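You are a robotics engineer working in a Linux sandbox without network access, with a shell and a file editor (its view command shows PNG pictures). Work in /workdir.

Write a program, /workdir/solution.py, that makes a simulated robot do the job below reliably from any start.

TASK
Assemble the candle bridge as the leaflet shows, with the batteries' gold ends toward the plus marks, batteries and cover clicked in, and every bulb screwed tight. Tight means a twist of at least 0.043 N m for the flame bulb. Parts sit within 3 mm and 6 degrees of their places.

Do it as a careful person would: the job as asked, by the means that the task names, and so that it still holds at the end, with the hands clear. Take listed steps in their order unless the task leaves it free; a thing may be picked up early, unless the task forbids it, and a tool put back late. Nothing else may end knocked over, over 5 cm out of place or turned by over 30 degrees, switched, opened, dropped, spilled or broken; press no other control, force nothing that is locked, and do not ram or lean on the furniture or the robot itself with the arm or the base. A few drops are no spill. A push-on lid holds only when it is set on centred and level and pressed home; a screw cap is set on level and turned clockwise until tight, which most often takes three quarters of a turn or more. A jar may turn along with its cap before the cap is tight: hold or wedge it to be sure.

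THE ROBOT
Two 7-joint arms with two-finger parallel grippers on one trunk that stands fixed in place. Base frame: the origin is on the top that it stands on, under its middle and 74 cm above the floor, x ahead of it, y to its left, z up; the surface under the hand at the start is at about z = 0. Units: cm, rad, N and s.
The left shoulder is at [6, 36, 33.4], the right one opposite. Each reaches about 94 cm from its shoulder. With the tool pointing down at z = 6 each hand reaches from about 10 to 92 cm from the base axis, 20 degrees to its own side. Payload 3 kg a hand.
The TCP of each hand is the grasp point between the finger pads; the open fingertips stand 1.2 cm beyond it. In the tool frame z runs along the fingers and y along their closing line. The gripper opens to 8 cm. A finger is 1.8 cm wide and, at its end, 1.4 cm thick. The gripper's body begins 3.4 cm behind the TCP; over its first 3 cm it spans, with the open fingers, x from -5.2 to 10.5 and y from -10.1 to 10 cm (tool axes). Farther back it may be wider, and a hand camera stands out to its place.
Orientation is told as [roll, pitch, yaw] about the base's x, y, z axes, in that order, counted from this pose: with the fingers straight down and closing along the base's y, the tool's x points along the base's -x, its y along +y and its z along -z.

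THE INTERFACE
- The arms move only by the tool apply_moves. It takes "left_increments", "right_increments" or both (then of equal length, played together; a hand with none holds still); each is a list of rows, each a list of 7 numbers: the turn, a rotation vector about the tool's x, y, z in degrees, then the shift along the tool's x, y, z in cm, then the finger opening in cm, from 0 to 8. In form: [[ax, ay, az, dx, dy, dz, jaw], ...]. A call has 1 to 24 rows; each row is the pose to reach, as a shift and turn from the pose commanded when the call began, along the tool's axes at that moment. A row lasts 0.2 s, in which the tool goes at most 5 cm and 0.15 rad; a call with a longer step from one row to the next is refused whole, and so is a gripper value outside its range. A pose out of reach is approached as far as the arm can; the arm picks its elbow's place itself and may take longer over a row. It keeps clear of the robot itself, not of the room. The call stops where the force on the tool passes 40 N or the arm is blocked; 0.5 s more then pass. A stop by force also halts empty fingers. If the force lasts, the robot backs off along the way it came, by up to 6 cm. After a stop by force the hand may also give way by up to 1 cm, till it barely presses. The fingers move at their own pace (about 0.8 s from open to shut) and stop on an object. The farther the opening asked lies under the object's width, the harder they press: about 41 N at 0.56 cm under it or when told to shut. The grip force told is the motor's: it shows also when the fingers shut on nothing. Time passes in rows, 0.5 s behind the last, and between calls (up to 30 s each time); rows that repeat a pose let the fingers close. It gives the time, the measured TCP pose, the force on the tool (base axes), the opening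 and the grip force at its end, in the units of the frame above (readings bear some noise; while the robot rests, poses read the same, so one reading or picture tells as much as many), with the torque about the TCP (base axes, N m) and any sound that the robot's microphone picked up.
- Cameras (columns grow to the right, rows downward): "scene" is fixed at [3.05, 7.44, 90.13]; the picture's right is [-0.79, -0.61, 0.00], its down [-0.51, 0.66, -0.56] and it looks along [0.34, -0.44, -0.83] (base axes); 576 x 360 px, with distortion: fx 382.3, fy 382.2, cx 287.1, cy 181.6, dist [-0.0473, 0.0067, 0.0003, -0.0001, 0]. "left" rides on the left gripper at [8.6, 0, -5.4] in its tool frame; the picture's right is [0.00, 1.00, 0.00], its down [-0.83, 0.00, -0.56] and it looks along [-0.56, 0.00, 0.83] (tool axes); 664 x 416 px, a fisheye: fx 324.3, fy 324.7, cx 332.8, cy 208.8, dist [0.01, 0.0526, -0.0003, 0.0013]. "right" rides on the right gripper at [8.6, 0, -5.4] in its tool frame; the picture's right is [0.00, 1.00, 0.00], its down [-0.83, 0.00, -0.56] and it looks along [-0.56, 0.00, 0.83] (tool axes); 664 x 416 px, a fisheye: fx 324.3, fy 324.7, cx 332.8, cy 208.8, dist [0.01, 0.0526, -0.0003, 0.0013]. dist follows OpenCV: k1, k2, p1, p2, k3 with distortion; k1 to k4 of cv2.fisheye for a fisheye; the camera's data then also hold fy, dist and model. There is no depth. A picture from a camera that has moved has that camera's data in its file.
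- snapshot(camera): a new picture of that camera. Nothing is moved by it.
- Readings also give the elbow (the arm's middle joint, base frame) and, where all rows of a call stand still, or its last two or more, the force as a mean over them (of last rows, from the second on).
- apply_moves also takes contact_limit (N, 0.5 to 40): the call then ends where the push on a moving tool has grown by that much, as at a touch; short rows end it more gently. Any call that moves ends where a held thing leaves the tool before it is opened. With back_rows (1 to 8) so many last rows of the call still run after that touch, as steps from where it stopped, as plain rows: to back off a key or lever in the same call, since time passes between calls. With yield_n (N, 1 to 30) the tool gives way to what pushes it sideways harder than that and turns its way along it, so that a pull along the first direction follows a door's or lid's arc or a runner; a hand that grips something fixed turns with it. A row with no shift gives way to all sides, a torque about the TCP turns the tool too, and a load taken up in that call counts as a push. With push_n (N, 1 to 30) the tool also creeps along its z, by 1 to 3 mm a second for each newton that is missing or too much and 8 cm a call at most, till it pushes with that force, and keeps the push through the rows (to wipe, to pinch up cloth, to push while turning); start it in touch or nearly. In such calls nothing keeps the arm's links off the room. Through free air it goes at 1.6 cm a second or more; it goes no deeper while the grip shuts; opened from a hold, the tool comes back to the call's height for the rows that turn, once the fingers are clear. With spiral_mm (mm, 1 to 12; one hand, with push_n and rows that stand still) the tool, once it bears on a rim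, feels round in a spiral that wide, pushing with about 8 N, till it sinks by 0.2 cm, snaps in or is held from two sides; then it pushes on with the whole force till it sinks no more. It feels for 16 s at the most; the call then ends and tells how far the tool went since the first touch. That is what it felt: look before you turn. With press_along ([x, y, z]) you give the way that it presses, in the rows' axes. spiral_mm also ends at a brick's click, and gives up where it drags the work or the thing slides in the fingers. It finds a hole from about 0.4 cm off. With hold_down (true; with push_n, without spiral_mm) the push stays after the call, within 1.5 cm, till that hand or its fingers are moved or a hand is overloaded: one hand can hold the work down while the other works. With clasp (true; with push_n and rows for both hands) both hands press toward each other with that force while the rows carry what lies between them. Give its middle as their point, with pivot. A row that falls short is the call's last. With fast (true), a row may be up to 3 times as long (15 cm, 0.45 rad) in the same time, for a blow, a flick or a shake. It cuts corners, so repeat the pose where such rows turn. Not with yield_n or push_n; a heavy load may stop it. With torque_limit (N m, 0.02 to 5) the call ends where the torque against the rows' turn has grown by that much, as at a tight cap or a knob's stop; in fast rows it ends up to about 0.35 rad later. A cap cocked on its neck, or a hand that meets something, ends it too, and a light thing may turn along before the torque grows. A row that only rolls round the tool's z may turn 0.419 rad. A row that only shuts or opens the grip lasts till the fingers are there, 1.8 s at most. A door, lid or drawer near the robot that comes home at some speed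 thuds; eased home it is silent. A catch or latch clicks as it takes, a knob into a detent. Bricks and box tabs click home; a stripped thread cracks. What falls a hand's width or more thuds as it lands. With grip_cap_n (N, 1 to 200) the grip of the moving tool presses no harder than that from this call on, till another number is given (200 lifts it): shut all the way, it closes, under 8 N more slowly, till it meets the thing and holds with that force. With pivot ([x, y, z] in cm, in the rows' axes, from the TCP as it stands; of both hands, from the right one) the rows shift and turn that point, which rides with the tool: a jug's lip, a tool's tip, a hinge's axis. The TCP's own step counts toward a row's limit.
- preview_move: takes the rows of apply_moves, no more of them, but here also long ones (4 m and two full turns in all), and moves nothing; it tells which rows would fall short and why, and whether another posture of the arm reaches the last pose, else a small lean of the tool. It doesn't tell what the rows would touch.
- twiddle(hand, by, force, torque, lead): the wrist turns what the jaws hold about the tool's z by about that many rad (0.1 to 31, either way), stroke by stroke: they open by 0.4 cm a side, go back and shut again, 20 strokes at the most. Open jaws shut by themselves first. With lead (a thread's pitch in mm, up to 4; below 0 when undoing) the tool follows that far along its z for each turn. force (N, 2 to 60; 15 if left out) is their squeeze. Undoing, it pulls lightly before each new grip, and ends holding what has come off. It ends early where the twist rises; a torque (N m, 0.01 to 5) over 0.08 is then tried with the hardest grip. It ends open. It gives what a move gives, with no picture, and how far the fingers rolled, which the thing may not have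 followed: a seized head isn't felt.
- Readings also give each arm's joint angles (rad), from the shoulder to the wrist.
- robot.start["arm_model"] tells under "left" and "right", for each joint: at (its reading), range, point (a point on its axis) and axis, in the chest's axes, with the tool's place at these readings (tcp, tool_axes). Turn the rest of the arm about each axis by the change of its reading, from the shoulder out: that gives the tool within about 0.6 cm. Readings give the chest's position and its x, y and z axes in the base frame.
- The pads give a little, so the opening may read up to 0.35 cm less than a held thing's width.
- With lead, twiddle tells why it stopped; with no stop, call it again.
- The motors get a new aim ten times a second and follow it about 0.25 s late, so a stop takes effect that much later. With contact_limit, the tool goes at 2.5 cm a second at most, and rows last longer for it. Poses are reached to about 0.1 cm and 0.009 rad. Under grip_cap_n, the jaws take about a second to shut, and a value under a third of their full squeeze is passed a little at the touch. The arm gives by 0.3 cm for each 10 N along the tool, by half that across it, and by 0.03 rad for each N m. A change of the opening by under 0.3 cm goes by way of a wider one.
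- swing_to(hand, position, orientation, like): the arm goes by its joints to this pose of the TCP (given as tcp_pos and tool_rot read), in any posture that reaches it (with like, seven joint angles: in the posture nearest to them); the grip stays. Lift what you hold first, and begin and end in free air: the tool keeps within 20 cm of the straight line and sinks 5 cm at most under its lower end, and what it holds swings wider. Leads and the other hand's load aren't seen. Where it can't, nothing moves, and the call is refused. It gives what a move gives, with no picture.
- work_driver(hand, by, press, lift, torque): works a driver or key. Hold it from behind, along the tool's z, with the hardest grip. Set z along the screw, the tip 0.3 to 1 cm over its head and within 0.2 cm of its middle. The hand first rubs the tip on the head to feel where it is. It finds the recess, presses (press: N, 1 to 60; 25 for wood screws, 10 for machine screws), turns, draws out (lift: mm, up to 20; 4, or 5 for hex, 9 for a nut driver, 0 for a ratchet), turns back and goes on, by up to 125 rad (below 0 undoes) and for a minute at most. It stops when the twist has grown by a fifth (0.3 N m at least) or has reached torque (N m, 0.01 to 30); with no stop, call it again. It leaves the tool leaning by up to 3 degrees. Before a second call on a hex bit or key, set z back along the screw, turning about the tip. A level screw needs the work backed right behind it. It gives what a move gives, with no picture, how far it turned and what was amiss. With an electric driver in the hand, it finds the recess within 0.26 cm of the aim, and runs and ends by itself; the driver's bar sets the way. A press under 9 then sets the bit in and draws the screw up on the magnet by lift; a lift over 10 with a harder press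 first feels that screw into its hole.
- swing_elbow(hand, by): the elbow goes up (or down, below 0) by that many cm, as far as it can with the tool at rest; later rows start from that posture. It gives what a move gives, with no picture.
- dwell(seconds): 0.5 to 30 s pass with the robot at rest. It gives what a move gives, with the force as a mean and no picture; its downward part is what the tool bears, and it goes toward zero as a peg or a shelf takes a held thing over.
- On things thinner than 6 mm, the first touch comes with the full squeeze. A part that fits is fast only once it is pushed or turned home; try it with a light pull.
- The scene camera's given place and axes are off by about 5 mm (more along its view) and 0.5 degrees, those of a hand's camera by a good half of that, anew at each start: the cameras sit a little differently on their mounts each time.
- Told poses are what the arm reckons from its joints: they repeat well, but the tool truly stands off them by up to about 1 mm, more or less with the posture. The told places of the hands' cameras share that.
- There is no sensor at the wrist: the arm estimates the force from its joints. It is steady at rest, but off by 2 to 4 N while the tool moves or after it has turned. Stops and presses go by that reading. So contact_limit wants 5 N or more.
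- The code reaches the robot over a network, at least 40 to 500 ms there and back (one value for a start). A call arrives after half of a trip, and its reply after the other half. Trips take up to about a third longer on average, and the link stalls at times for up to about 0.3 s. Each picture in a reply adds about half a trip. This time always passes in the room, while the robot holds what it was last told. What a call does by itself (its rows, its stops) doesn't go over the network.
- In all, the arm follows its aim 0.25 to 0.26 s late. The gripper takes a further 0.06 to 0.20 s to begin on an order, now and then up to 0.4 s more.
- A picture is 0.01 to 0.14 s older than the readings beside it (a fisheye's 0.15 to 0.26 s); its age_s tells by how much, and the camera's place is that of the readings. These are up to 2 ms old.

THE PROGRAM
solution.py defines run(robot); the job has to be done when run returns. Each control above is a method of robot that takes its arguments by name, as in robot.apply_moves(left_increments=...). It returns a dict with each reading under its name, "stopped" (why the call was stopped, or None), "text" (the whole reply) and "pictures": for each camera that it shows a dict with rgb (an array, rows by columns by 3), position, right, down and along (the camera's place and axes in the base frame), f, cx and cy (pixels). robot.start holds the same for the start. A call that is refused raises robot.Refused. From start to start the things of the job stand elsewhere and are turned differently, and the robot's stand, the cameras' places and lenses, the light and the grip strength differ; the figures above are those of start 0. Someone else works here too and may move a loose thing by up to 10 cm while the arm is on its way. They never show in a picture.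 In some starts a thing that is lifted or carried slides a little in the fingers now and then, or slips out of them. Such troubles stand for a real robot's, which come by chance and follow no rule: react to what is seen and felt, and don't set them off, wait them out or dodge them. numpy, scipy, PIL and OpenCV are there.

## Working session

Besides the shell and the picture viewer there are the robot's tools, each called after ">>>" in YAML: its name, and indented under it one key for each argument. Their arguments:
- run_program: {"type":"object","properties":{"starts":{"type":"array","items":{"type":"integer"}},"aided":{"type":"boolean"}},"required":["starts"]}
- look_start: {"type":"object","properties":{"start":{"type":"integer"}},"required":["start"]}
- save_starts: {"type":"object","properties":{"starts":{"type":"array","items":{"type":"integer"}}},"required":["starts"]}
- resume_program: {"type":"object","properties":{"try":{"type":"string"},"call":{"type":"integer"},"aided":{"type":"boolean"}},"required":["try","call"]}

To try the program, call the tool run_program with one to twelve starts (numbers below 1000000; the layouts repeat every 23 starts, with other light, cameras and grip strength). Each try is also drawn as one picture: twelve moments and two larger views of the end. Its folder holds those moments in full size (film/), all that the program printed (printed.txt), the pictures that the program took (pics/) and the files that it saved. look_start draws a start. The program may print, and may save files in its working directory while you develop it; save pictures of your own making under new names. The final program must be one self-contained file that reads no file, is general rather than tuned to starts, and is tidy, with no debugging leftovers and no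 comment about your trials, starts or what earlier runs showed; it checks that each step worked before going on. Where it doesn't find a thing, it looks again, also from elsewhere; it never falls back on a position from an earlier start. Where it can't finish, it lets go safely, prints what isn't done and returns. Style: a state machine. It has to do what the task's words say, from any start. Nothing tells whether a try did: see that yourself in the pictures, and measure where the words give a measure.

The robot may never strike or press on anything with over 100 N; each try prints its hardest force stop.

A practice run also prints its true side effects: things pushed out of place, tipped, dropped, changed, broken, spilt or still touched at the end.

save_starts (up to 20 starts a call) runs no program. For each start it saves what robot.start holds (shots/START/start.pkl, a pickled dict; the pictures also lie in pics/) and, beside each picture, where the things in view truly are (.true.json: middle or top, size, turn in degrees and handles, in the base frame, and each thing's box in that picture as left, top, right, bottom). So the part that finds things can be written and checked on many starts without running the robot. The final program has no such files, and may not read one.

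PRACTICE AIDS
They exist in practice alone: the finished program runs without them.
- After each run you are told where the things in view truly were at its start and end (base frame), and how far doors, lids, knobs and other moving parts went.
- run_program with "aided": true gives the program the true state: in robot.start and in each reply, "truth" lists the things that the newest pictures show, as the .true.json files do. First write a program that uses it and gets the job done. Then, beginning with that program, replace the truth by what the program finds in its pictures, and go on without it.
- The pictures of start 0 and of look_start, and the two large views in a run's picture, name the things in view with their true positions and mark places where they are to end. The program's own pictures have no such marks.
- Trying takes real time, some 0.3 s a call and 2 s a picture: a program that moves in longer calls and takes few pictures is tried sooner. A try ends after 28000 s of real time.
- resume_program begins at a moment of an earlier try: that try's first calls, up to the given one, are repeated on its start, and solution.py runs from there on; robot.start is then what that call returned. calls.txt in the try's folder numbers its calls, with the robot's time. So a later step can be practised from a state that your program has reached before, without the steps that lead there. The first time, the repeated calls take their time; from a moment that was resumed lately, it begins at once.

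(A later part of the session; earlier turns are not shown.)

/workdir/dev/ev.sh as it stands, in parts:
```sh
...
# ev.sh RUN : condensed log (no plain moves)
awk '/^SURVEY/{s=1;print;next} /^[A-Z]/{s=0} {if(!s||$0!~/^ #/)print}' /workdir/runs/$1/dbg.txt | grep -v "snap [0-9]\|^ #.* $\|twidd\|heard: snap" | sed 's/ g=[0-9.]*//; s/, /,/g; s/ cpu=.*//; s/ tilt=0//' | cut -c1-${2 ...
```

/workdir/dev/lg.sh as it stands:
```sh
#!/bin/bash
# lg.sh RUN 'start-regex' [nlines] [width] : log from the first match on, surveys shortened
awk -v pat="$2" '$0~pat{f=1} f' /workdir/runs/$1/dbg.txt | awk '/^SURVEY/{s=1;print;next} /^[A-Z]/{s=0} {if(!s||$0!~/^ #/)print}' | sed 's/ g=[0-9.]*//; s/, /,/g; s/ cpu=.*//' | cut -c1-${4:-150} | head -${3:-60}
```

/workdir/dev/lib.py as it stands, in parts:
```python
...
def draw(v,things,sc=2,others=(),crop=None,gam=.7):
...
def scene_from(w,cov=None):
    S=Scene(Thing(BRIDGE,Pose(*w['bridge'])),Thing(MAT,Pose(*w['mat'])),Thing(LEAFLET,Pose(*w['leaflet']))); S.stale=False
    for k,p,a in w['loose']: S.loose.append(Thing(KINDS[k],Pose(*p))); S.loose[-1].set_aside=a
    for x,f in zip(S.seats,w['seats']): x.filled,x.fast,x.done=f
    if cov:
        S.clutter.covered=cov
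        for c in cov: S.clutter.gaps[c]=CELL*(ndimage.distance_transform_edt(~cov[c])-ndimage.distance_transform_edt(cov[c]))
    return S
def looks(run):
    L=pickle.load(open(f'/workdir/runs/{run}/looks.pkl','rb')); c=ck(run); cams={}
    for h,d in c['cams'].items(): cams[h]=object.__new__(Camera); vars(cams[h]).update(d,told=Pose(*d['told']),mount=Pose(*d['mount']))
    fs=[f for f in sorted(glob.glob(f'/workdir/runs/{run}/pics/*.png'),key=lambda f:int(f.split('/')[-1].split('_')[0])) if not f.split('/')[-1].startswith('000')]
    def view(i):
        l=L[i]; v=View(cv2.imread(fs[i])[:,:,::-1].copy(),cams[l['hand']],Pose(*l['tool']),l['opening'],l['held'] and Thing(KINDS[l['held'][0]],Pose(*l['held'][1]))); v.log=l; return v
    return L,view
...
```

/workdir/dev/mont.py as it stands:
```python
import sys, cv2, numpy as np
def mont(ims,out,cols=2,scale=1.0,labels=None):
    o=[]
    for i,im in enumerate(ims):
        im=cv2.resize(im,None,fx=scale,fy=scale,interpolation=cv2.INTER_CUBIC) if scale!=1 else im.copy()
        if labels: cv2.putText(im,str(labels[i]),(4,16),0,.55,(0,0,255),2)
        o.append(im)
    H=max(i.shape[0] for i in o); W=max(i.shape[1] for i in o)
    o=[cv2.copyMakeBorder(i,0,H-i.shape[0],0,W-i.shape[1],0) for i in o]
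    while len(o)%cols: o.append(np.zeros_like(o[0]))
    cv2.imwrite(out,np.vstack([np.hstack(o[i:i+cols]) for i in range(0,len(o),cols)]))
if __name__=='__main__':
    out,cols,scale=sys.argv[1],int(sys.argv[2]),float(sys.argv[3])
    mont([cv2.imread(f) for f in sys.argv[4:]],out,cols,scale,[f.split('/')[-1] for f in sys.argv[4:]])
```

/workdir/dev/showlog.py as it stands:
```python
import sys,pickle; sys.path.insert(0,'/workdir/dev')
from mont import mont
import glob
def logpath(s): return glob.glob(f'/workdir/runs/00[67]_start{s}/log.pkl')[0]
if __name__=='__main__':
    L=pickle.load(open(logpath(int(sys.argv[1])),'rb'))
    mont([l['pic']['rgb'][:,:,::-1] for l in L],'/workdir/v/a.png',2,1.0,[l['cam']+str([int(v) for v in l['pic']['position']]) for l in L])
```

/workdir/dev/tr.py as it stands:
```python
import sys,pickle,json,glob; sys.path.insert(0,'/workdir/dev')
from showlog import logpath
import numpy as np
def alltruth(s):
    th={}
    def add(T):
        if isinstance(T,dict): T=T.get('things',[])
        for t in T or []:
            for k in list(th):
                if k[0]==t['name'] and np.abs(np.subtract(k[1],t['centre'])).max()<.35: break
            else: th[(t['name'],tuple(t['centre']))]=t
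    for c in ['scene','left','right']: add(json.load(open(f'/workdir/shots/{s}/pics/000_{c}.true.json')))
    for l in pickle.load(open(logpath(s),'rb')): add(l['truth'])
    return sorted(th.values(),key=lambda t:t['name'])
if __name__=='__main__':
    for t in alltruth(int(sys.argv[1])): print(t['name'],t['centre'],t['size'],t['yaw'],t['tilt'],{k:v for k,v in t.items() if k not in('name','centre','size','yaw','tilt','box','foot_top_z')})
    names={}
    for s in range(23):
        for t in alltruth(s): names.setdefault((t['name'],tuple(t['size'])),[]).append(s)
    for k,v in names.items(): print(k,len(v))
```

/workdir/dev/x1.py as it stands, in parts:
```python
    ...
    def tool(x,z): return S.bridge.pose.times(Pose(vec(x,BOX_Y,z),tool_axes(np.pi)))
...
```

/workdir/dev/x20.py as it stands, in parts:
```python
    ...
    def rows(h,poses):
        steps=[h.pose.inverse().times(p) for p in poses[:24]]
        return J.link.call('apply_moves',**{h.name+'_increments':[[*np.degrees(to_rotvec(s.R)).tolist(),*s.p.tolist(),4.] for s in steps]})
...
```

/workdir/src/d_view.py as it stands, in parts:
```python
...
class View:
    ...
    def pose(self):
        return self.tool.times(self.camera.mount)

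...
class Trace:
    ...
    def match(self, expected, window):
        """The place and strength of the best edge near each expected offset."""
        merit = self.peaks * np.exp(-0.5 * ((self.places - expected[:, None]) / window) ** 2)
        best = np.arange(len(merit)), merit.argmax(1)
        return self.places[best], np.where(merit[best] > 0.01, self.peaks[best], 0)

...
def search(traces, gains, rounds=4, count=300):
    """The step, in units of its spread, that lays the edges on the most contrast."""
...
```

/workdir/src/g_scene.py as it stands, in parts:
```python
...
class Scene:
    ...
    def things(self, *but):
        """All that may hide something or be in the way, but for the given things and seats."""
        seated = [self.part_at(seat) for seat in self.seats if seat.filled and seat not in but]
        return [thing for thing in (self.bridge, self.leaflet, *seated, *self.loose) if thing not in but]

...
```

```bash
cd /workdir && export OMP_NUM_THREADS=1 OPENBLAS_NUM_THREADS=1 && cat > dev/t66.py <<'E'
exec(open('/workdir/dev/lib.py').read())
L,view=looks('031_start176')
ks=[i for i,l in enumerate(L) if l['state']=='ALIGN' and l['seat']==12]
print(ks)
for k in ks[2:4]:
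    v=view(k); print(k,v.tool.p,v.tool.R,v.pose.p)
S=scene_from(L[ks[2]]['world'])
cv2.imwrite('/tmp/m.png',np.hstack([draw(view(k),[S.bridge],1,S.things()) for k in ks[2:4]]))
E
python3 dev/t66.py; dev/lg.sh 031_start176 'CHOOSE sleeve at \\+0' 50 170
```

```text
[86, 87, 92, 101, 110, 119, 128, 137]
92 [37.97  1.11 24.14] [[ 0.24  -0.5   -0.832]
 [-0.139 -0.866  0.48 ]
 [-0.961  0.    -0.277]] [44.304 -2.702 17.698]
101 [37.74  0.96 24.23] [[ 0.177 -0.709 -0.682]
 [-0.177 -0.705  0.687]
 [-0.968 -0.001 -0.25 ]] [42.729 -4.244 17.584]
CHOOSE sleeve at +0 cm
   left cost=5.0 sleeve at [14.1,4.0,1.1] grip=31 seat
LOOK sleeve at +0 cm
 #441 swing r t=870 p=[14.23,4.21,29.98] r=[0.0,-0.27,-2.36] F=[-0.6,1.5,0.0] o=6.38 [0.9,-0.3,0.4,2.4,0.2,1.2,-2.8] 
 #442 swing r t=872 p=[39.19,-5.66,35.14] r=[0.06,-0.27,2.68] F=[-1.2,0.1,1.6] o=6.38 [0.9,-0.2,-0.2,2.2,0.2,1.3,-2.1] 
 #443 swing r t=875 p=[54.5,-31.61,36.71] r=[0.21,-0.21,1.39] F=[1.2,1.9,0.3] o=6.38 [0.9,-0.2,-0.8,2.1,0.1,1.3,-1.4] 
 #444 swing r t=877 p=[50.18,-63.88,37.66] r=[0.25,-0.01,0.11] F=[6.3,2.0,2.2] o=6.38 [0.9,-0.1,-1.5,1.9,0.1,1.4,-0.7] 
 #445 swing r t=880 p=[25.6,-88.05,40.12] r=[0.09,0.11,-1.19] F=[9.6,4.8,2.7] o=6.38 [0.8,-0.1,-2.0,1.8,-0.0,1.4,0.0] 
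 #446 swing l t=882 p=[50.22,64.59,35.01] r=[-0.12,0.12,0.67] F=[-3.0,-1.0,0.2] o=2.8 [0.9,-0.1,-1.5,2.0,-0.0,1.2,0.1] 
 #447 swing l t=884 p=[54.8,33.22,28.85] r=[-0.12,0.15,0.16] F=[-2.2,-0.6,0.5] o=2.8 [0.9,-0.1,-0.8,2.2,0.1,1.1,0.2] 
 #448 swing l t=887 p=[40.28,8.92,21.64] r=[-0.08,0.2,-0.32] F=[-1.9,-2.4,0.2] o=2.8 [0.9,-0.1,-0.3,2.4,0.1,0.9,0.2] 
 #449 swing l t=889 p=[16.86,1.21,14.38] r=[0.0,0.26,-0.78] F=[0.0,-1.2,-0.4] o=2.8 [1.0,-0.1,0.2,2.7,0.2,0.8,0.3] 
 #451 snap 89 
   sleeve ev=0.80 ag=0.82 p=[14.02,3.9,0.91] ax=[0.71,-0.7,0.04] err=[-0.08,-0.0,-0.09] tilt=90 
 #452 apply* l t=895 p=[15.48,2.34,8.54] r=[-0.01,0.23,-0.78] F=[-0.4,0.3,1.0] o=3.2  
 #454 snap 90 
   sleeve ev=0.68 ag=0.61 p=[14.03,3.91,0.96] ax=[0.71,-0.7,0.03] err=[-0.07,0.01,-0.04] tilt=90 
 #455 apply* l t=899 p=[15.04,2.89,5.68] r=[0.01,0.23,-0.78] F=[0.4,0.7,0.0] o=3.2  
PICK sleeve at +0 cm
 #456 apply* l t=901 p=[14.4,3.6,1.77] r=[-0.0,0.23,-0.78] F=[0.6,-1.2,0.1] o=3.2  
 #457 apply l t=903 p=[14.42,3.59,1.78] r=[-0.0,0.23,-0.78] F=[-0.5,-1.2,0.8] o=2.04  
 #458 apply l t=905 p=[14.39,3.6,3.76] r=[-0.0,0.23,-0.78] F=[0.3,-1.0,-0.3] o=2.04  
 #460 snap 91 
   held d=[-0.08,0.0,0.02] rot=[0.0,-0.02,0.0] ev=0.46 ag=0.57 err=[0.07,-0.01,-0.08] tilt=90
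CARRY sleeve at +0 cm
 #461 swing l t=909 p=[14.44,3.49,30.01] r=[-0.0,0.23,-0.77] F=[1.1,-0.5,-1.5] o=2.04 [1.0,-0.5,0.3,2.6,0.2,1.2,0.3] 
 #462 swing l t=915 p=[37.98,1.11,24.15] r=[0.0,-1.29,2.62] F=[-1.0,0.3,0.1] o=2.04 [0.5,0.7,0.3,1.4,0.2,2.2,-2.8] 
ALIGN sleeve at +0 cm
 #464 snap 92 
   held d=[-0.06,-0.01,-0.03] rot=[-0.0,0.01,0.0] ev=0.46 ag=0.54 err=[0.01,-0.0,0.04] tilt=3
   bridge agree=0.00 p=[33.76,1.48,-0.07] err=[-0.04,-0.02,-0.07] tilt=0 yaw=-89.0/-89.0
  TROUBLE the bridge is not to be seen at its place
RECOVER sleeve at +0 cm
CHOOSE sleeve at +0 cm
SURVEY sleeve at +0 cm
   bridge agree=0.76 p=[33.71,1.4,0.05] err=[-0.09,-0.1,0.05] tilt=0 yaw=-88.9/-89.0
   sleeve ev=-0.00 ag=0.19 p=[37.21,1.47,11.85] ax=[0.0,0.0,1.0] err=[-0.19,5.97,2.25] tilt=0 
CHOOSE sleeve at +0 cm
CARRY sleeve at +0 cm
 #494 swing r t=974 p=[50.18,-49.31,41.5] r=[0.16,0.33,-0.21] F=[6.4,2.1,1.8] o=6.38 [0.6,-0.1,-0.9,1.9,0.0,1.7,-0.0] 
 #495 swing r t=977 p=[25.53,-88.0,40.09] r=[0.09,0.11,-1.19] F=[9.5,3.6,3.3] o=6.38 [0.9,-0.1,-2.0,1.8,-0.0,1.4,0.0] 
 swing_to REFUSED : it found no way there; nothing moved [53.6,40.9,42.2] [0.83,0.19,-0.68,1.77,-0.61,1.94,-1.89]
 swing_to REFUSED : it found no way there; nothing moved [46.1,66.4,43.5] [0.82,0.04,-1.35,1.78,-0.31,1.67,-0.94]
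 #496 swing l t=981 p=[37.53,78.14,42.66] r=[0.02,0.22,0.37] F=[-3.0,-0.2,1.0] o=2.04 [0.9,-0.0,-1.8,1.8,-0.1,1.5,-0.5] 
 #497 swing l t=982 p=[46.02,66.43,43.44] r=[-0.05,0.46,-0.44] F=[-1.0,-0.9,-0.7] o=2.04 [0.9,0.0,-1.4,1.8,-0.3,1.7,-0.9] 
 #498 swing l t=986 p=[53.53,40.93,42.16] r=[-0.94,0.44,-2.21] F=[-1.0,0.8,0.1] o=2.04 [0.8,0.2,-0.7,1.8,-0.6,1.9,-1.9] 
 #499 swing l t=988 p=[37.74,0.93,24.25] r=[0.0,-1.32,2.35] F=[-0.5,1.7,0.1] o=2.04 [0.7,0.8,0.1,1.3,0.0,2.4,-3.1] 
ALIGN sleeve at +0 cm
 #501 snap 101 
   held d=[-0.06,-0.01,-0.02] rot=[-0.0,0.01,0.0] ev=0.40 ag=0.46 err=[-0.01,0.02,0.05] tilt=1
```

View /tmp/m.png

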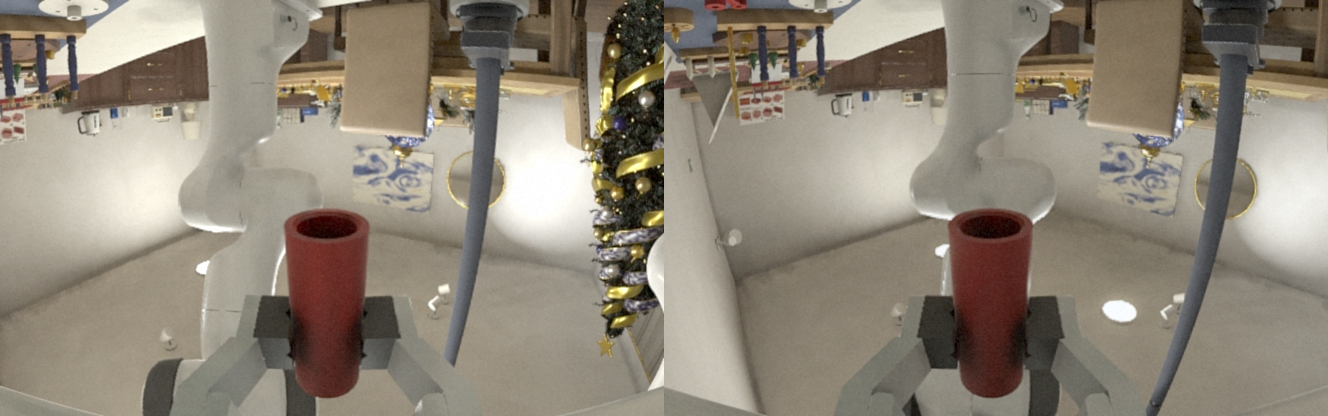

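```bash
cd /workdir && dev/lg.sh 031_start174 'CHOOSE bulb at \\+6' 400 165 | awk '/bulb at \+0/{f=1} f' | grep -v "snap [0-9]\|twidd" | head -120
```

```text
LOOK bulb at +0 cm
 #767 swing l t=1776 p=[57.58,9.84,28.71] r=[0.02,-0.08,0.68] F=[0.9,2.1,-1.1] o=3.1 [0.9,0.1,-0.4,2.0,-0.0,1.0,1.2] 
 #768 swing l t=1778 p=[63.27,40.8,36.61] r=[0.01,-0.08,0.86] F=[-0.4,1.3,-0.8] o=3.1 [0.8,0.0,-0.9,2.0,-0.0,1.1,0.8] 
 #769 swing l t=1781 p=[25.49,88.08,39.58] r=[-0.08,0.12,1.2] F=[-1.1,1.3,-1.5] o=3.1 [1.0,-0.1,-2.1,1.8,-0.0,1.4,0.0] 
 #770 swing r t=1784 p=[52.53,-70.3,27.24] r=[0.02,-0.01,0.14] F=[-0.9,0.1,0.3] o=3.09 [-0.1,0.2,-0.5,2.0,0.1,1.0,-0.9] 
 #771 swing r t=1787 p=[61.37,-38.3,14.03] r=[0.0,-0.52,1.3] F=[-0.5,-1.1,-0.4] o=3.09 [-1.0,0.5,0.9,2.2,0.3,0.6,-1.8] 
   bulb ev=0.38 ag=0.77 p=[63.11,-31.92,2.6] ax=[-0.0,-0.0,1.0] err=[0.01,-0.12,-0.0] tilt=0 
 #774 apply* r t=1791 p=[62.16,-35.44,8.81] r=[-0.0,-0.52,1.32] F=[1.0,1.1,0.9] o=2.98  
   bulb ev=0.44 ag=0.60 p=[63.1,-31.91,2.6] ax=[-0.0,-0.0,1.0] err=[-0.0,-0.11,-0.0] tilt=0 
 #777 apply* r t=1794 p=[62.51,-33.96,6.24] r=[0.0,-0.52,1.31] F=[-0.9,-1.2,-0.6] o=2.98  
PICK bulb at +0 cm
 #778 apply* r t=1797 p=[63.13,-31.98,2.68] r=[0.0,-0.52,1.31] F=[0.6,0.1,-1.1] o=2.98  
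 #779 apply r t=1799 p=[63.14,-31.99,2.7] r=[-0.0,-0.52,1.31] F=[0.8,-0.4,-0.1] o=1.91  
 #780 apply r t=1800 p=[63.09,-32.04,8.79] r=[0.0,-0.52,1.31] F=[1.6,1.8,-0.1] o=1.91  
   held d=[0.04,0.0,-0.07] rot=[0.01,0.01,-0.0] ev=0.10 ag=0.61 err=[0.02,-0.05,-0.06] tilt=0
CARRY bulb at +0 cm
 #783 swing r t=1803 p=[63.15,-32.03,12.32] r=[0.0,-0.52,1.31] F=[2.7,-0.4,-1.1] o=1.91 [-0.8,0.6,0.8,2.2,0.3,0.5,-1.7] 
 #784 swing r t=1804 p=[63.12,-32.03,15.87] r=[-0.0,-0.52,1.31] F=[0.6,0.5,-0.8] o=1.91 [-0.9,0.5,0.9,2.2,0.3,0.5,-1.6] 
 #785 swing r t=1804 p=[63.13,-32.1,19.37] r=[0.0,-0.52,1.31] F=[1.7,0.9,0.0] o=1.91 [-1.0,0.4,1.0,2.2,0.4,0.6,-1.6] 
 #786 swing r t=1806 p=[63.17,-32.05,23.0] r=[-0.0,-0.52,1.31] F=[-0.5,2.3,-0.3] o=1.91 [-1.0,0.3,1.0,2.2,0.4,0.7,-1.7] 
 #787 swing r t=1806 p=[63.13,-32.05,26.5] r=[-0.0,-0.52,1.31] F=[2.4,3.4,-1.6] o=1.91 [-1.1,0.2,1.0,2.2,0.5,0.8,-1.7] 
 #788 swing r t=1807 p=[63.13,-32.04,30.0] r=[0.0,-0.53,1.31] F=[0.9,0.9,-1.9] o=1.91 [-1.1,0.1,1.1,2.1,0.5,0.9,-1.7] 
 #789 swing r t=1811 p=[34.78,-7.16,23.49] r=[0.01,-0.53,-2.63] F=[1.0,1.3,0.2] o=1.91 [0.5,0.0,0.3,2.3,0.1,1.4,-3.0] 
ALIGN bulb at +0 cm
   held d=[-0.05,-0.05,-0.22] rot=[-0.02,0.01,0.01] ev=0.23 ag=0.62 err=[-0.0,0.04,0.14] tilt=1
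   bridge agree=0.73 p=[31.24,-7.55,-0.08] err=[0.04,-0.05,-0.08] tilt=0 yaw=-84.4/-84.0
 #792 apply* r t=1815 p=[34.75,-7.18,18.26] r=[-0.02,-0.53,-2.6] F=[-0.4,2.1,0.4] o=1.91  
   held d=[-0.05,0.01,-0.24] rot=[0.01,0.0,-0.01] ev=0.18 ag=0.58 err=[0.01,-0.03,0.24] tilt=1
   bridge agree=0.69 p=[31.22,-7.57,-0.06] err=[0.02,-0.07,-0.06] tilt=0 yaw=-84.4/-84.0
 #795 apply r t=1817 p=[34.75,-7.15,18.26] r=[0.01,-0.53,-2.63] F=[-0.8,2.2,0.9] o=1.91  
INSERT bulb at +0 cm
 #796 apply* r t=1820 p=[34.79,-7.16,17.09] r=[0.01,-0.53,-2.63] F=[0.4,-0.9,0.2] o=1.91  
 #797 apply r t=1820 p=[34.74,-7.13,18.33] r=[0.01,-0.53,-2.63] F=[0.8,-1.3,0.6] o=1.91  
ALIGN bulb at +0 cm
   held d=[0.05,-0.04,-0.07] rot=[-0.01,0.01,0.0] ev=0.24 ag=0.65 err=[0.04,-0.04,0.17] tilt=2
   bridge agree=0.64 p=[31.14,-7.68,-0.06] err=[-0.06,-0.08,-0.06] tilt=0 yaw=-84.7/-85.0
 #800 apply r t=1823 p=[34.72,-7.36,18.48] r=[-0.01,-0.53,-2.62] F=[-0.1,-2.6,-0.4] o=1.91  
   held d=[0.04,-0.02,-0.07] rot=[-0.0,0.01,0.0] ev=0.26 ag=0.57 err=[0.05,0.02,0.16] tilt=2
   bridge agree=0.66 p=[31.14,-7.68,-0.07] err=[-0.06,-0.08,-0.07] tilt=0 yaw=-84.7/-85.0
 #803 apply r t=1825 p=[34.75,-7.34,18.48] r=[0.0,-0.54,-2.62] F=[-0.1,-2.3,-0.1] o=1.91  
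INSERT bulb at +0 cm
 #804 apply* r t=1827 p=[34.73,-7.34,17.29] r=[0.0,-0.54,-2.62] F=[0.6,0.6,-0.8] o=1.91  
 #805 apply r t=1828 p=[34.7,-7.36,18.51] r=[-0.01,-0.54,-2.62] F=[0.8,0.3,1.0] o=1.88  
ALIGN bulb at +0 cm
   held d=[0.18,0.01,0.16] rot=[-0.0,0.02,0.0] ev=0.27 ag=0.45 err=[-0.07,-0.1,0.11] tilt=4
   bridge agree=0.64 p=[31.23,-7.77,-0.08] err=[-0.07,-0.07,-0.08] tilt=0 yaw=-84.8/-85.0
 #808 apply r t=1831 p=[34.64,-7.48,18.74] r=[0.0,-0.54,-2.63] F=[2.2,0.1,0.7] o=1.88  
   held d=[0.18,0.03,0.14] rot=[0.0,0.03,-0.0] ev=0.26 ag=0.55 err=[0.01,-0.06,0.17] tilt=4
   bridge agree=0.64 p=[31.24,-7.77,-0.07] err=[-0.06,-0.07,-0.07] tilt=0 yaw=-84.8/-85.0
 #811 apply r t=1833 p=[34.66,-7.49,18.74] r=[0.0,-0.55,-2.63] F=[2.1,0.2,0.3] o=1.88  
INSERT bulb at +0 cm
 #812 apply* r t=1835 p=[34.67,-7.46,17.56] r=[0.0,-0.55,-2.63] F=[-0.5,-0.5,0.8] o=1.88  
 #813 apply r t=1836 p=[34.63,-7.5,18.76] r=[0.0,-0.55,-2.63] F=[0.1,-0.4,0.7] o=1.88  
ALIGN bulb at +0 cm
   held d=[0.23,-0.0,0.27] rot=[0.0,0.03,-0.0] ev=0.30 ag=0.61 err=[-0.09,-0.16,0.11] tilt=2
   bridge agree=0.65 p=[31.2,-7.91,-0.08] err=[0.0,-0.01,-0.08] tilt=0 yaw=-85.1/-85.0
 #816 apply r t=1838 p=[34.93,-7.49,18.82] r=[0.0,-0.55,-2.63] F=[-2.8,-0.5,0.9] o=1.88  
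   held d=[0.23,0.01,0.24] rot=[0.0,0.03,-0.0] ev=0.26 ag=0.60 err=[-0.05,-0.14,0.15] tilt=2
   bridge agree=0.67 p=[31.2,-7.91,-0.08] err=[-0.0,-0.01,-0.08] tilt=0 yaw=-85.1/-85.0
 #819 apply r t=1841 p=[34.92,-7.49,18.83] r=[0.0,-0.55,-2.63] F=[-3.1,-0.2,0.7] o=1.88  
INSERT bulb at +0 cm
 #820 apply* r t=1843 p=[35.02,-7.43,18.03] r=[0.0,-0.55,-2.63] F=[1.7,1.1,-0.7] o=1.88  
 #821 apply r t=1844 p=[34.85,-7.52,18.76] r=[0.0,-0.55,-2.63] F=[1.2,-0.9,-2.5] o=1.88  
ALIGN bulb at +0 cm
   held d=[0.23,0.02,0.25] rot=[0.01,0.03,-0.0] ev=0.25 ag=0.62 err=[-0.1,-0.17,0.12] tilt=2
   bridge agree=0.65 p=[31.2,-7.91,-0.08] err=[0.0,-0.01,-0.08] tilt=0 yaw=-85.1/-85.0
 #824 apply r t=1846 p=[34.78,-7.74,18.81] r=[0.01,-0.55,-2.64] F=[1.3,-0.7,-2.0] o=1.88  
   held d=[0.24,0.02,0.24] rot=[0.0,0.03,-0.0] ev=0.30 ag=0.55 err=[-0.08,-0.09,0.12] tilt=2
   bridge agree=0.68 p=[31.18,-7.91,-0.08] err=[-0.02,-0.01,-0.08] tilt=0 yaw=-85.0/-85.0
 #827 apply r t=1848 p=[34.87,-7.71,18.83] r=[0.0,-0.54,-2.63] F=[2.0,-1.3,-1.6] o=1.88  
INSERT bulb at +0 cm
 #828 apply* r t=1850 p=[34.9,-7.67,18.02] r=[0.0,-0.54,-2.63] F=[-0.5,1.8,2.0] o=1.88  
 #829 apply r t=1851 p=[34.82,-7.75,18.8] r=[0.0,-0.54,-2.63] F=[0.0,2.3,0.5] o=1.88  
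ALIGN bulb at +0 cm
   held d=[0.23,-0.01,0.25] rot=[-0.0,0.03,0.0] ev=0.30 ag=0.56 err=[-0.06,-0.07,0.11] tilt=2
   bridge agree=0.65 p=[31.2,-7.88,-0.09] err=[0.0,0.02,-0.09] tilt=0 yaw=-85.1/-85.0
 #832 apply r t=1853 p=[34.65,-7.34,18.8] r=[0.0,-0.56,-2.63] F=[0.1,2.6,-1.7] o=1.88  
   held d=[0.22,-0.02,0.26] rot=[-0.01,0.03,0.0] ev=0.25 ag=0.58 err=[-0.14,-0.1,0.13] tilt=1
   bridge agree=0.67 p=[31.19,-7.89,-0.06] err=[-0.01,0.01,-0.06] tilt=0 yaw=-85.0/-85.0
 #835 apply r t=1855 p=[34.68,-7.38,18.81] r=[-0.01,-0.56,-2.63] F=[0.4,2.5,-0.9] o=1.88  
INSERT bulb at +0 cm
 #836 apply* r t=1857 p=[34.69,-7.35,18.03] r=[-0.01,-0.55,-2.63] F=[-0.9,-0.6,1.9] o=1.88  
 #837 apply r t=1858 p=[34.68,-7.39,18.78] r=[-0.01,-0.56,-2.63] F=[-0.3,0.5,0.7] o=1.88  
  TROUBLE the bulb does not go onto its place
RECOVER bulb at +0 cm
 #839 apply r t=1861 p=[34.65,-7.43,26.79] r=[-0.01,-0.56,-2.63] F=[-0.1,-0.1,1.5] o=1.88  
CHOOSE bulb at +0 cm
CARRY bulb at +0 cm
 #840 swing r t=1862 p=[34.8,-7.47,23.83] r=[-0.01,-0.56,-2.35] F=[-0.7,-0.8,-0.2] o=1.88 [0.6,0.0,0.2,2.2,-0.0,1.4,-3.1] 
ALIGN bulb at +0 cm
   held d=[0.23,-0.04,0.25] rot=[-0.01,0.02,0.01] ev=0.20 ag=0.63 err=[-0.1,-0.12,0.16] tilt=1
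   bridge agree=0.74 p=[31.19,-7.95,-0.1] err=[-0.01,-0.05,-0.1] tilt=0 yaw=-85.0/-85.0
 #843 apply* r t=1866 p=[34.77,-7.62,18.82] r=[-0.02,-0.54,-2.34] F=[-0.3,-0.9,2.0] o=1.88  
   held d=[0.23,-0.04,0.25] rot=[-0.02,0.03,0.01] ev=0.22 ag=0.62 err=[-0.04,-0.15,0.14] tilt=2
   bridge agree=0.75 p=[31.19,-7.95,-0.1] err=[-0.01,-0.05,-0.1] tilt=0 yaw=-85.0/-85.0
 #846 apply r t=1868 p=[34.75,-7.61,18.75] r=[-0.01,-0.55,-2.35] F=[0.6,0.1,1.9] o=1.88  
INSERT bulb at +0 cm
 #847 apply* r t=1871 p=[34.72,-7.63,17.6] r=[-0.01,-0.55,-2.35] F=[-0.5,-1.1,0.4] o=1.88  
 #848 apply r t=1872 p=[34.76,-7.58,18.8] r=[-0.02,-0.54,-2.34] F=[-1.2,0.4,0.3] o=1.89  
ALIGN bulb at +0 cm
   held d=[0.28,-0.05,0.32] rot=[-0.02,0.03,0.01] ev=0.23 ag=0.59 err=[-0.05,-0.11,0.18] tilt=3
   bridge agree=0.68 p=[31.48,-7.95,-0.11] err=[-0.02,-0.05,-0.11] tilt=0 yaw=-85.4/-85.0
 #851 apply r t=1874 p=[35.14,-7.67,18.87] r=[-0.03,-0.56,-2.34] F=[1.4,0.1,0.2] o=1.88  
   held d=[0.28,-0.05,0.32] rot=[-0.02,0.03,0.01] ev=0.22 ag=0.54 err=[-0.05,-0.09,0.21] tilt=3
   bridge agree=0.66 p=[31.48,-7.95,-0.08] err=[-0.02,-0.05,-0.08] tilt=0 yaw=-85.4/-85.0
 #854 apply r t=1876 p=[35.02,-7.63,18.87] r=[-0.03,-0.56,-2.34] F=[1.7,-0.3,-0.7] o=1.88  
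INSERT bulb at +0 cm
 #855 apply* r t=1878 p=[35.07,-7.59,18.11] r=[-0.03,-0.56,-2.34] F=[-2.1,-1.0,1.3] o=1.88  
 #856 apply r t=1879 p=[34.92,-7.67,18.81] r=[-0.03,-0.56,-2.34] F=[-2.1,1.2,-0.2] o=1.88  
ALIGN bulb at +0 cm
   held d=[0.28,-0.05,0.32] rot=[-0.03,0.03,0.02] ev=0.21 ag=0.59 err=[-0.08,-0.08,0.13] tilt=3
   bridge agree=0.65 p=[31.46,-7.97,-0.09] err=[-0.04,-0.07,-0.09] tilt=0 yaw=-85.4/-85.0
 #859 apply r t=1881 p=[35.03,-7.8,18.97] r=[-0.03,-0.55,-2.36] F=[-2.0,0.7,-0.3] o=1.88  
   held d=[0.28,-0.05,0.33] rot=[-0.03,0.03,0.01] ev=0.20 ag=0.53 err=[-0.11,-0.12,0.16] tilt=3
   bridge agree=0.67 p=[31.49,-7.96,-0.07] err=[-0.01,-0.06,-0.07] tilt=0 yaw=-85.4/-85.0
 #862 apply r t=1883 p=[34.98,-7.82,18.91] r=[-0.03,-0.56,-2.34] F=[-2.0,1.1,-0.2] o=1.88  
INSERT bulb at +0 cm
 #863 apply* r t=1886 p=[34.97,-7.78,17.73] r=[-0.03,-0.56,-2.35] F=[-0.5,0.4,-1.8] o=1.89  
 #864 apply r t=1886 p=[34.9,-7.84,18.98] r=[-0.04,-0.55,-2.33] F=[0.6,0.9,-0.2] o=1.89  
ALIGN bulb at +0 cm
```

```bash
cd /workdir && cat > dev/t67.py <<'E'
import re,glob,sys,numpy as np
kind=sys.argv[1]; rows=[]
for f in sorted(sum((glob.glob(f'/workdir/runs/{r}*/dbg.txt') for r in sys.argv[2:]),[])):
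    L=open(f).read().split('\n'); 
    for i,l in enumerate(L):
        if l.startswith('INSERT '+kind):
            P=lambda l:np.array(eval(re.search(r'p=(\[.*?\])',l)[1]))
            a=next(x for x in L[i::-1] if x.startswith(' #') and 'apply' in x); j=next(k for k in range(i+1,len(L)) if re.match('[A-Z]+ |  TROUBLE',L[k]))
            b=[x for x in L[i+1:j] if 'apply*' in x]
            h=next(x for x in L[i::-1] if x.startswith('   held')); br=next((x for x in L[i:i-6:-1] if x.startswith('   bridge')),None)
            if not b or not br: continue
            E=lambda l:np.array(eval(m[1])) if (m:=re.search(r'err=(\[.*?\])',l)) else np.full(3,np.nan)
            r=eval(re.search(r'r=(\[.*?\])',a)[1]); e=E(h)-E(br)
            rows.append((f.split('/')[-2][:3]+f.split('start')[-1][:-8].rjust(4),l.split()[-3],round(P(a)[2]-P(b[-1])[2],2),r[1],e.round(2).tolist(),L[j].split()[0]))
ok=[r for r in rows if r[-1] in('SCREW','RELEASE')]
print(len(rows),len(ok),np.sort([r[2] for r in ok])[:15],np.nanpercentile([r[4][2] for r in ok],[0,5,50,95,100]),np.nanpercentile([np.hypot(*r[4][:2]) for r in ok],[50,90,100]))
for r in rows:
    if r not in ok or (kind=='bulb' and abs(r[3])>.2): print(*r)
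E
python3 dev/t67.py bulb 027 028 029 031; python3 dev/t67.py drip 027 028 029 031;  python3 dev/t67.py sleeve 027 028 029 031; python3 dev/t67.py cover 027 028 029 031; python3 dev/t67.py batt 027 028 029 031
```

```text
103 89 [1.17 1.21 1.21 1.22 1.23 1.24 1.25 1.25 1.26 1.26 1.26 1.27 1.27 1.27
 1.28] [-0.05  -0.02   0.06   0.172  0.22 ] [0.07615773 0.1345342  0.20248457]
027 100 -12 1.33 0.28 [-0.04, 0.14, -0.01] RELEASE
027 103 +6 1.35 -0.78 [-0.04, -0.07, -0.01] RELEASE
027 103 +0 1.27 1.06 [0.01, 0.06, 0.14] RELEASE
027 104 +12 1.31 0.25 [-0.08, -0.1, 0.07] RELEASE
027 106 +0 1.18 0.01 [-0.02, -0.12, 0.04] ALIGN
029 115 -12 1.29 0.51 [-0.07, 0.06, 0.09] RELEASE
029 115 -6 1.29 0.24 [-0.01, 0.02, 0.06] RELEASE
029 121 +0 1.25 0.78 [-0.13, -0.04, 0.13] RELEASE
029 127 +12 1.25 -0.26 [0.02, 0.1, 0.19] RELEASE
029 127 -6 1.46 -0.52 [0.02, 0.02, 0.0] RELEASE
029 127 +6 1.28 0.53 [-0.13, 0.03, 0.12] RELEASE
029 127 +0 1.28 1.05 [-0.07, 0.14, 0.15] RELEASE
029 131 -12 1.41 -0.27 [0.14, 0.05, 0.0] RELEASE
029 131 +12 1.34 0.51 [-0.08, 0.02, 0.08] RELEASE
029 131 -6 1.4 0.51 [-0.03, -0.07, 0.0] RELEASE
029 131 +6 1.3 0.51 [0.02, -0.06, 0.05] RELEASE
029 131 +0 1.3 0.51 [-0.05, -0.02, 0.07] RELEASE
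029 133 +6 1.14 -0.26 [-0.12, -0.12, 0.17] ALIGN
029 133 +6 1.21 -0.26 [0.0, -0.1, 0.15] RELEASE
031 164 +0 1.29 0.24 [-0.04, 0.0, 0.12] RELEASE
031 171 +0 1.22 -0.27 [-0.08, -0.07, 0.21] RELEASE
031 172 +6 1.4 -0.53 [-0.03, -0.01, -0.02] RELEASE
031 172 +0 1.24 -0.78 [0.02, 0.01, 0.16] RELEASE
031 174 +0 1.17 -0.53 [-0.01, 0.04, 0.3] ALIGN
031 174 +0 1.19 -0.54 [0.11, 0.1, 0.23] ALIGN
031 174 +0 1.18 -0.55 [0.07, 0.01, 0.24] ALIGN
031 174 +0 0.8 -0.55 [-0.05, -0.13, 0.23] ALIGN
031 174 +0 0.81 -0.54 [-0.06, -0.08, 0.2] ALIGN
031 174 +0 0.78 -0.56 [-0.13, -0.11, 0.19] TROUBLE
031 174 +0 1.15 -0.55 [-0.03, -0.1, 0.24] ALIGN
031 174 +0 0.76 -0.56 [-0.03, -0.04, 0.29] ALIGN
031 174 +0 1.18 -0.56 [-0.1, -0.06, 0.23] ALIGN
031 174 +0 0.96 -0.55 [0.08, -0.03, 0.06] ALIGN
031 174 +0 1.0 -0.54 [0.03, -0.07, -0.01] ALIGN
031 174 +0 0.99 -0.55 [0.0, 0.0, -0.01] TROUBLE
031 174 +0 1.39 -0.55 [0.03, -0.01, -0.01] RELEASE
031 178 +0 1.31 0.26 [-0.03, 0.07, 0.07] RELEASE
031 181 +0 1.31 0.26 [-0.05, -0.04, 0.07] RELEASE
031 182 +0 1.27 -0.79 [0.06, 0.01, 0.09] RELEASE
142 115 [2.22 2.35 2.46 3.34 3.37 3.48 4.18 4.21 4.22 4.23 4.27 4.27 4.28 4.31
 4.31] [-0.13 -0.03  0.05  0.15  0.19] [0.07211103 0.13776055 0.2912044 ]
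027 104 +12 2.33 0.54 [-0.07, -0.02, 0.09] ALIGN
027 104 +0 1.13 -0.25 [-0.15, -0.09, 0.02] ALIGN
027 104 +0 2.38 -0.25 [-0.17, -0.12, -0.02] ALIGN
027 115 -12 1.56 0.01 [-0.2, -0.01, -0.02] ALIGN
027 115 -12 1.72 0.01 [-0.19, 0.01, 0.06] ALIGN
027 115 -12 1.8 0.0 [-0.14, -0.04, 0.01] ALIGN
027 115 -12 0.99 0.01 [-0.07, -0.1, -0.02] ALIGN
027 115 -12 1.09 0.01 [-0.13, -0.09, 0.05] ALIGN
027 115 -12 1.09 0.01 [-0.05, -0.09, 0.04] TROUBLE
027 115 -12 1.58 0.01 [-0.13, -0.02, -0.03] ALIGN
027 115 -12 1.79 0.01 [-0.06, -0.03, 0.02] ALIGN
027 115 -12 1.68 0.01 [-0.04, 0.03, -0.03] ALIGN
027 115 -12 1.15 0.01 [-0.12, 0.02, 0.01] ALIGN
027 115 -12 1.49 0.01 [-0.12, 0.03, 0.04] ALIGN
027 115 -12 1.29 0.01 [-0.07, 0.04, -0.03] TROUBLE
027 115 -12 1.93 0.01 [-0.06, 0.01, 0.05] ALIGN
027 115 -12 1.6 0.01 [-0.05, 0.06, 0.05] ALIGN
027 115 -12 1.73 0.01 [-0.09, 0.0, 0.05] ALIGN
027 115 -12 0.93 0.01 [-0.09, -0.02, 0.02] ALIGN
027 115 -12 1.12 0.0 [-0.06, -0.07, -0.03] ALIGN
027 115 -12 1.07 0.01 [-0.1, -0.08, -0.01] TROUBLE
027 115 +6 1.22 -0.26 [-0.07, 0.09, 0.02] ALIGN
027 115 +6 2.6 -0.24 [-0.15, 0.12, -0.17] ALIGN
029 115 +0 0.98 -0.25 [-0.28, 0.07, -0.0] ALIGN
029 115 +0 1.17 -0.26 [-0.32, 0.09, -0.11] ALIGN
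031 164 +0 1.05 -0.5 [-0.14, -0.21, -0.03] ALIGN
031 164 +0 1.21 -0.51 [-0.23, -0.11, 0.02] ALIGN
106 104 [3.31 3.32 4.79 4.82 4.86 4.93 4.93 4.93 5.39 6.11 6.14 6.16 6.18 6.18
 6.19] [-0.23  -0.06   0.055  0.14   0.28 ] [0.07035534 0.12565173 0.22022716]
031 182 +0 0.93 1.06 [0.05, -0.18, 0.05] ALIGN
031 182 +0 0.94 1.05 [0.12, -0.14, 0.01] ALIGN
32 25 [1.08 1.09 2.1  2.2  2.26 2.53 2.8  2.95 2.95 2.97 2.97 2.99 3.   3.01
 3.03] [nan nan nan nan nan] [nan nan nan]
027 104 +0 2.04 -0.0 [nan, nan, nan] TROUBLE
027 104 +0 2.66 0.0 [nan, nan, nan] TROUBLE
027 108 +0 3.14 0.01 [nan, nan, nan] TROUBLE
027 110 +0 1.24 -0.01 [nan, nan, nan] ALIGN
027 110 +0 1.24 -0.01 [nan, nan, nan] ALIGN
027 110 +0 1.2 -0.0 [nan, nan, nan] ALIGN
027 110 +0 1.12 -0.01 [nan, nan, nan] ALIGN
54 53 [0.87 0.89 0.89 0.89 0.9  0.9  0.9  0.91 0.92 0.92 0.92 0.93 0.93 0.93
 0.93] [-0.07  -0.034  0.06   3.686  4.11 ] [ 0.11401754 11.95432731 37.36592298]
027 104 +3 0.01 -0.01 [nan, nan, nan] TROUBLE
numpy/lib/_nanfunctions_impl.py:1406: RuntimeWarning: All-NaN slice encountered
  return _nanquantile_unchecked(
```

```bash
cd /workdir && for r in 168 174 180; do echo == $r; grep -B16 -A14 "closed to 0.0" runs/031_start$r/dbg.txt | grep -v "snap [0-9]\|swing" | sed 's/ g=[0-9.]*//; s/, /,/g; s/ cpu=.*//' | cut -c1-150; done
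```

```text
== 168
   drip ring ev=0.57 ag=0.77 p=[63.53,27.97,0.55] ax=[-0.0,0.0,1.0] err=[0.03,-0.03,-0.05] tilt=0 
 #273 apply* l t=502 p=[63.09,29.61,8.21] r=[-0.0,-0.26,-1.31] F=[-0.5,-0.7,-0.7] o=4.77  
   drip ring ev=0.57 ag=0.75 p=[63.55,27.94,0.55] ax=[-0.0,0.0,1.0] err=[0.05,-0.06,-0.05] tilt=0 
 #276 apply* l t=505 p=[63.33,28.85,5.44] r=[-0.0,-0.26,-1.31] F=[0.9,1.2,1.0] o=4.77  
PICK drip ring at +0 cm
 #277 apply* l t=508 p=[63.52,27.78,1.52] r=[0.0,-0.26,-1.32] F=[-1.8,1.6,-0.3] o=4.77  
 #278 apply l t=511 p=[63.52,27.78,1.52] r=[0.01,-0.26,-1.32] F=[-1.7,1.5,-0.6] o=0.0  
  TROUBLE the fingers closed to 0.0 cm at the drip ring
RECOVER drip ring at +0 cm
 #280 apply l t=514 p=[63.52,27.78,1.52] r=[0.01,-0.26,-1.32] F=[-2.3,0.8,-0.3] o=3.0  
 #281 apply l t=515 p=[63.53,27.84,9.48] r=[0.01,-0.26,-1.31] F=[-1.8,-0.5,-0.3] o=3.0  
CHOOSE drip ring at +0 cm
   left cost=1.4 drip ring at [63.5,27.9,0.5] grip=2 seat
LOOK drip ring at +0 cm
   drip ring ev=0.00 ag=0.00 p=[63.42,27.98,0.55] ax=[-0.0,-0.0,1.0] err=[-7.58,-5.72,-0.05] tilt=0 
CHOOSE drip ring at +0 cm
   left cost=1.8 drip ring at [71.0,33.7,0.5] grip=4 seat
LOOK drip ring at +0 cm
== 174
LOOK drip ring at +6 cm
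   drip ring ev=0.59 ag=0.73 p=[65.55,20.56,0.55] ax=[0.0,-0.0,1.0] err=[-0.05,-0.04,-0.05] tilt=0 
 #283 apply* l t=504 p=[63.84,21.54,8.32] r=[0.0,-0.26,-1.05] F=[-1.4,-0.1,-0.2] o=6.76  
   drip ring ev=0.57 ag=0.71 p=[65.56,20.53,0.55] ax=[-0.0,-0.0,1.0] err=[-0.04,-0.07,-0.05] tilt=0 
 #286 apply* l t=507 p=[64.21,20.92,5.33] r=[-0.0,-0.26,-1.05] F=[-0.4,-0.9,1.4] o=6.76  
PICK drip ring at +6 cm
 #287 apply* l t=510 p=[64.79,19.88,1.53] r=[0.0,-0.26,-1.05] F=[-0.5,-0.2,-2.1] o=6.76  
 #288 apply l t=513 p=[64.78,19.88,1.52] r=[0.0,-0.26,-1.05] F=[-0.3,-0.1,-0.9] o=0.0  
  TROUBLE the fingers closed to 0.0 cm at the drip ring
RECOVER drip ring at +6 cm
 #290 apply l t=515 p=[64.79,19.88,1.52] r=[0.0,-0.26,-1.05] F=[-0.1,-0.1,-0.8] o=3.0  
 #291 apply l t=517 p=[64.78,19.91,9.49] r=[-0.0,-0.26,-1.05] F=[1.2,-0.2,0.0] o=3.0  
CHOOSE drip ring at +6 cm
   left cost=3.2 drip ring at [65.6,20.5,0.6] grip=16 seat
LOOK drip ring at +6 cm
   drip ring ev=0.00 ag=0.00 p=[65.57,20.53,0.55] ax=[0.0,-0.0,1.0] err=[-3.13,-8.07,-0.05] tilt=0 
CHOOSE drip ring at +6 cm
   left cost=0.6 drip ring at [68.7,28.6,0.6] grip=2 seat
LOOK drip ring at +6 cm
== 180
   drip ring ev=0.53 ag=0.79 p=[16.59,1.06,0.55] ax=[0.0,-0.0,1.0] err=[-0.01,-0.04,-0.05] tilt=0 
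 #151 apply* r t=326 p=[16.6,1.06,8.41] r=[0.0,0.0,2.62] F=[-1.7,-1.5,-0.6] o=4.75  
   drip ring ev=0.56 ag=0.80 p=[16.56,1.09,0.55] ax=[-0.0,-0.0,1.0] err=[-0.04,-0.01,-0.05] tilt=0 
 #154 apply* r t=330 p=[16.57,1.16,5.38] r=[0.0,0.0,2.62] F=[-0.3,-0.6,-0.3] o=4.75  
PICK drip ring at -12 cm
 #155 apply* r t=332 p=[16.59,1.03,1.39] r=[0.0,0.0,2.62] F=[-0.9,-0.1,1.5] o=4.75  
 #156 apply r t=334 p=[16.58,1.03,1.35] r=[-0.01,0.0,2.62] F=[-1.0,-0.8,2.5] o=0.0  
  TROUBLE the fingers closed to 0.0 cm at the drip ring
RECOVER drip ring at -12 cm
 #158 apply r t=338 p=[16.57,1.03,1.35] r=[-0.01,0.0,2.62] F=[-1.2,-1.2,2.8] o=3.0  
 #159 apply r t=340 p=[16.6,1.09,9.4] r=[-0.01,0.0,2.62] F=[0.2,0.1,0.1] o=3.0  
CHOOSE drip ring at -12 cm
   left cost=0.4 drip ring at [16.6,1.1,0.6] grip=0 seat
LOOK drip ring at -12 cm
```

```bash
cd /workdir && dev/lg.sh 031_start171 'LOOK cover' 75 150 | grep -v "snap [0-9]\|swing"
```

```text
LOOK cover at +0 cm
   cover ev=0.40 ag=0.90 p=[32.5,-43.99,1.55] ax=[0.0,0.0,1.0]  
 #123 apply* l t=262 p=[29.57,-40.74,10.09] r=[0.3,-0.0,3.1] F=[-1.6,-0.5,-1.4] o=7.0  
   cover ev=0.31 ag=0.90 p=[32.48,-44.0,1.55] ax=[-0.0,0.0,1.0]  
 #126 apply* l t=267 p=[29.52,-41.66,7.21] r=[0.3,0.0,3.09] F=[0.2,1.0,0.3] o=7.0  
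PICK cover at +0 cm
 #127 apply* l t=269 p=[29.43,-42.91,3.41] r=[0.3,-0.0,3.09] F=[0.1,0.0,-0.7] o=7.0  
 #128 apply l t=271 p=[29.43,-42.91,3.45] r=[0.3,0.0,3.09] F=[0.5,0.4,0.2] o=4.17  
 #129 apply l t=273 p=[29.36,-42.88,9.43] r=[0.3,-0.0,3.09] F=[-1.7,-1.0,-0.7] o=4.17  
   held d=[0.35,0.17,-0.06] rot=[0.03,0.01,0.0] ev=0.04 ag=0.21 
CARRY cover at +0 cm
ALIGN cover at +0 cm
   held d=[-0.45,0.19,-0.04] rot=[0.03,-0.02,0.0] ev=0.07 ag=0.23 
 #136 apply* l t=288 p=[20.65,-4.16,7.38] r=[0.03,0.02,0.0] F=[-0.5,-0.7,-0.6] o=4.15  
   held d=[-1.85,0.18,-0.17] rot=[0.03,-0.03,0.0] ev=0.04 ag=0.28 
CARRY cover at +0 cm
ALIGN cover at +0 cm
   held d=[-0.41,0.17,-0.11] rot=[0.04,-0.03,0.0] ev=0.06 ag=0.36 
CARRY cover at +0 cm
ALIGN cover at +0 cm
   held d=[-0.4,0.16,-0.07] rot=[0.04,-0.02,0.0] ev=0.07 ag=0.39 
   bridge agree=0.63 p=[33.07,-9.85,0.01] err=[-0.03,0.05,0.01] tilt=0 yaw=-89.5/-89.0
 #146 apply* l t=304 p=[29.28,-12.53,8.21] r=[0.04,0.02,-1.56] F=[1.8,0.9,-0.3] o=4.15  
   held d=[-1.97,0.14,-0.07] rot=[0.05,-0.02,0.0] ev=0.04 ag=0.29 
   bridge agree=0.57 p=[33.09,-9.86,-0.0] err=[-0.01,0.04,-0.0] tilt=0 yaw=-89.5/-89.0
CARRY cover at +0 cm
ALIGN cover at +0 cm
   held d=[-2.47,0.12,-0.08] rot=[0.05,-0.02,0.0] ev=0.04 ag=0.29 
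 #153 apply* l t=316 p=[18.36,-4.63,7.37] r=[0.04,0.02,-0.78] F=[1.5,-1.1,-1.1] o=4.15  
   held d=[-2.19,0.12,-0.08] rot=[0.05,-0.02,0.0] ev=0.05 ag=0.28 
 #156 apply l t=319 p=[18.46,-4.79,7.26] r=[0.05,0.02,-0.78] F=[0.8,-1.3,-0.1] o=4.15  
INSERT cover at +0 cm
 #157 apply* l t=321 p=[18.48,-4.81,5.69] r=[0.04,0.02,-0.78] F=[0.6,-0.6,-1.8] o=4.15  
 #158 apply* l t=324 p=[18.47,-4.8,3.79] r=[0.05,0.02,-0.78] F=[-2.0,-0.9,0.5] o=4.12  
RELEASE cover at +0 cm
 #159 apply l t=325 p=[18.46,-4.81,3.86] r=[0.05,0.02,-0.78] F=[-1.1,-1.0,1.0] o=4.72  
 #160 apply l t=327 p=[18.48,-4.77,11.89] r=[0.05,0.02,-0.78] F=[-1.3,0.5,0.1] o=4.72  
   cover ev=0.82 ag=0.86 p=[16.4,-2.52,1.55] ax=[-0.0,0.0,1.0]  
CHOOSE cover at +0 cm
   left cost=3.1 cover at [16.4,-2.5,1.6] grip=0 seat
LOOK cover at +0 cm
   cover ev=0.84 ag=0.91 p=[16.35,-2.51,1.55] ax=[0.0,0.0,1.0]  
 #166 apply* l t=338 p=[18.49,-4.69,10.4] r=[-0.0,0.0,-0.78] F=[0.0,2.0,1.0] o=5.03  
   cover ev=0.85 ag=0.92 p=[16.36,-2.49,1.55] ax=[-0.0,0.0,1.0]  
 #169 apply* l t=342 p=[18.56,-4.67,7.37] r=[-0.0,-0.0,-0.78] F=[0.3,-2.3,0.2] o=5.03  
PICK cover at +0 cm
 #170 apply* l t=344 p=[18.55,-4.7,3.46] r=[0.0,0.0,-0.78] F=[-0.3,1.7,1.0] o=5.03  
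```

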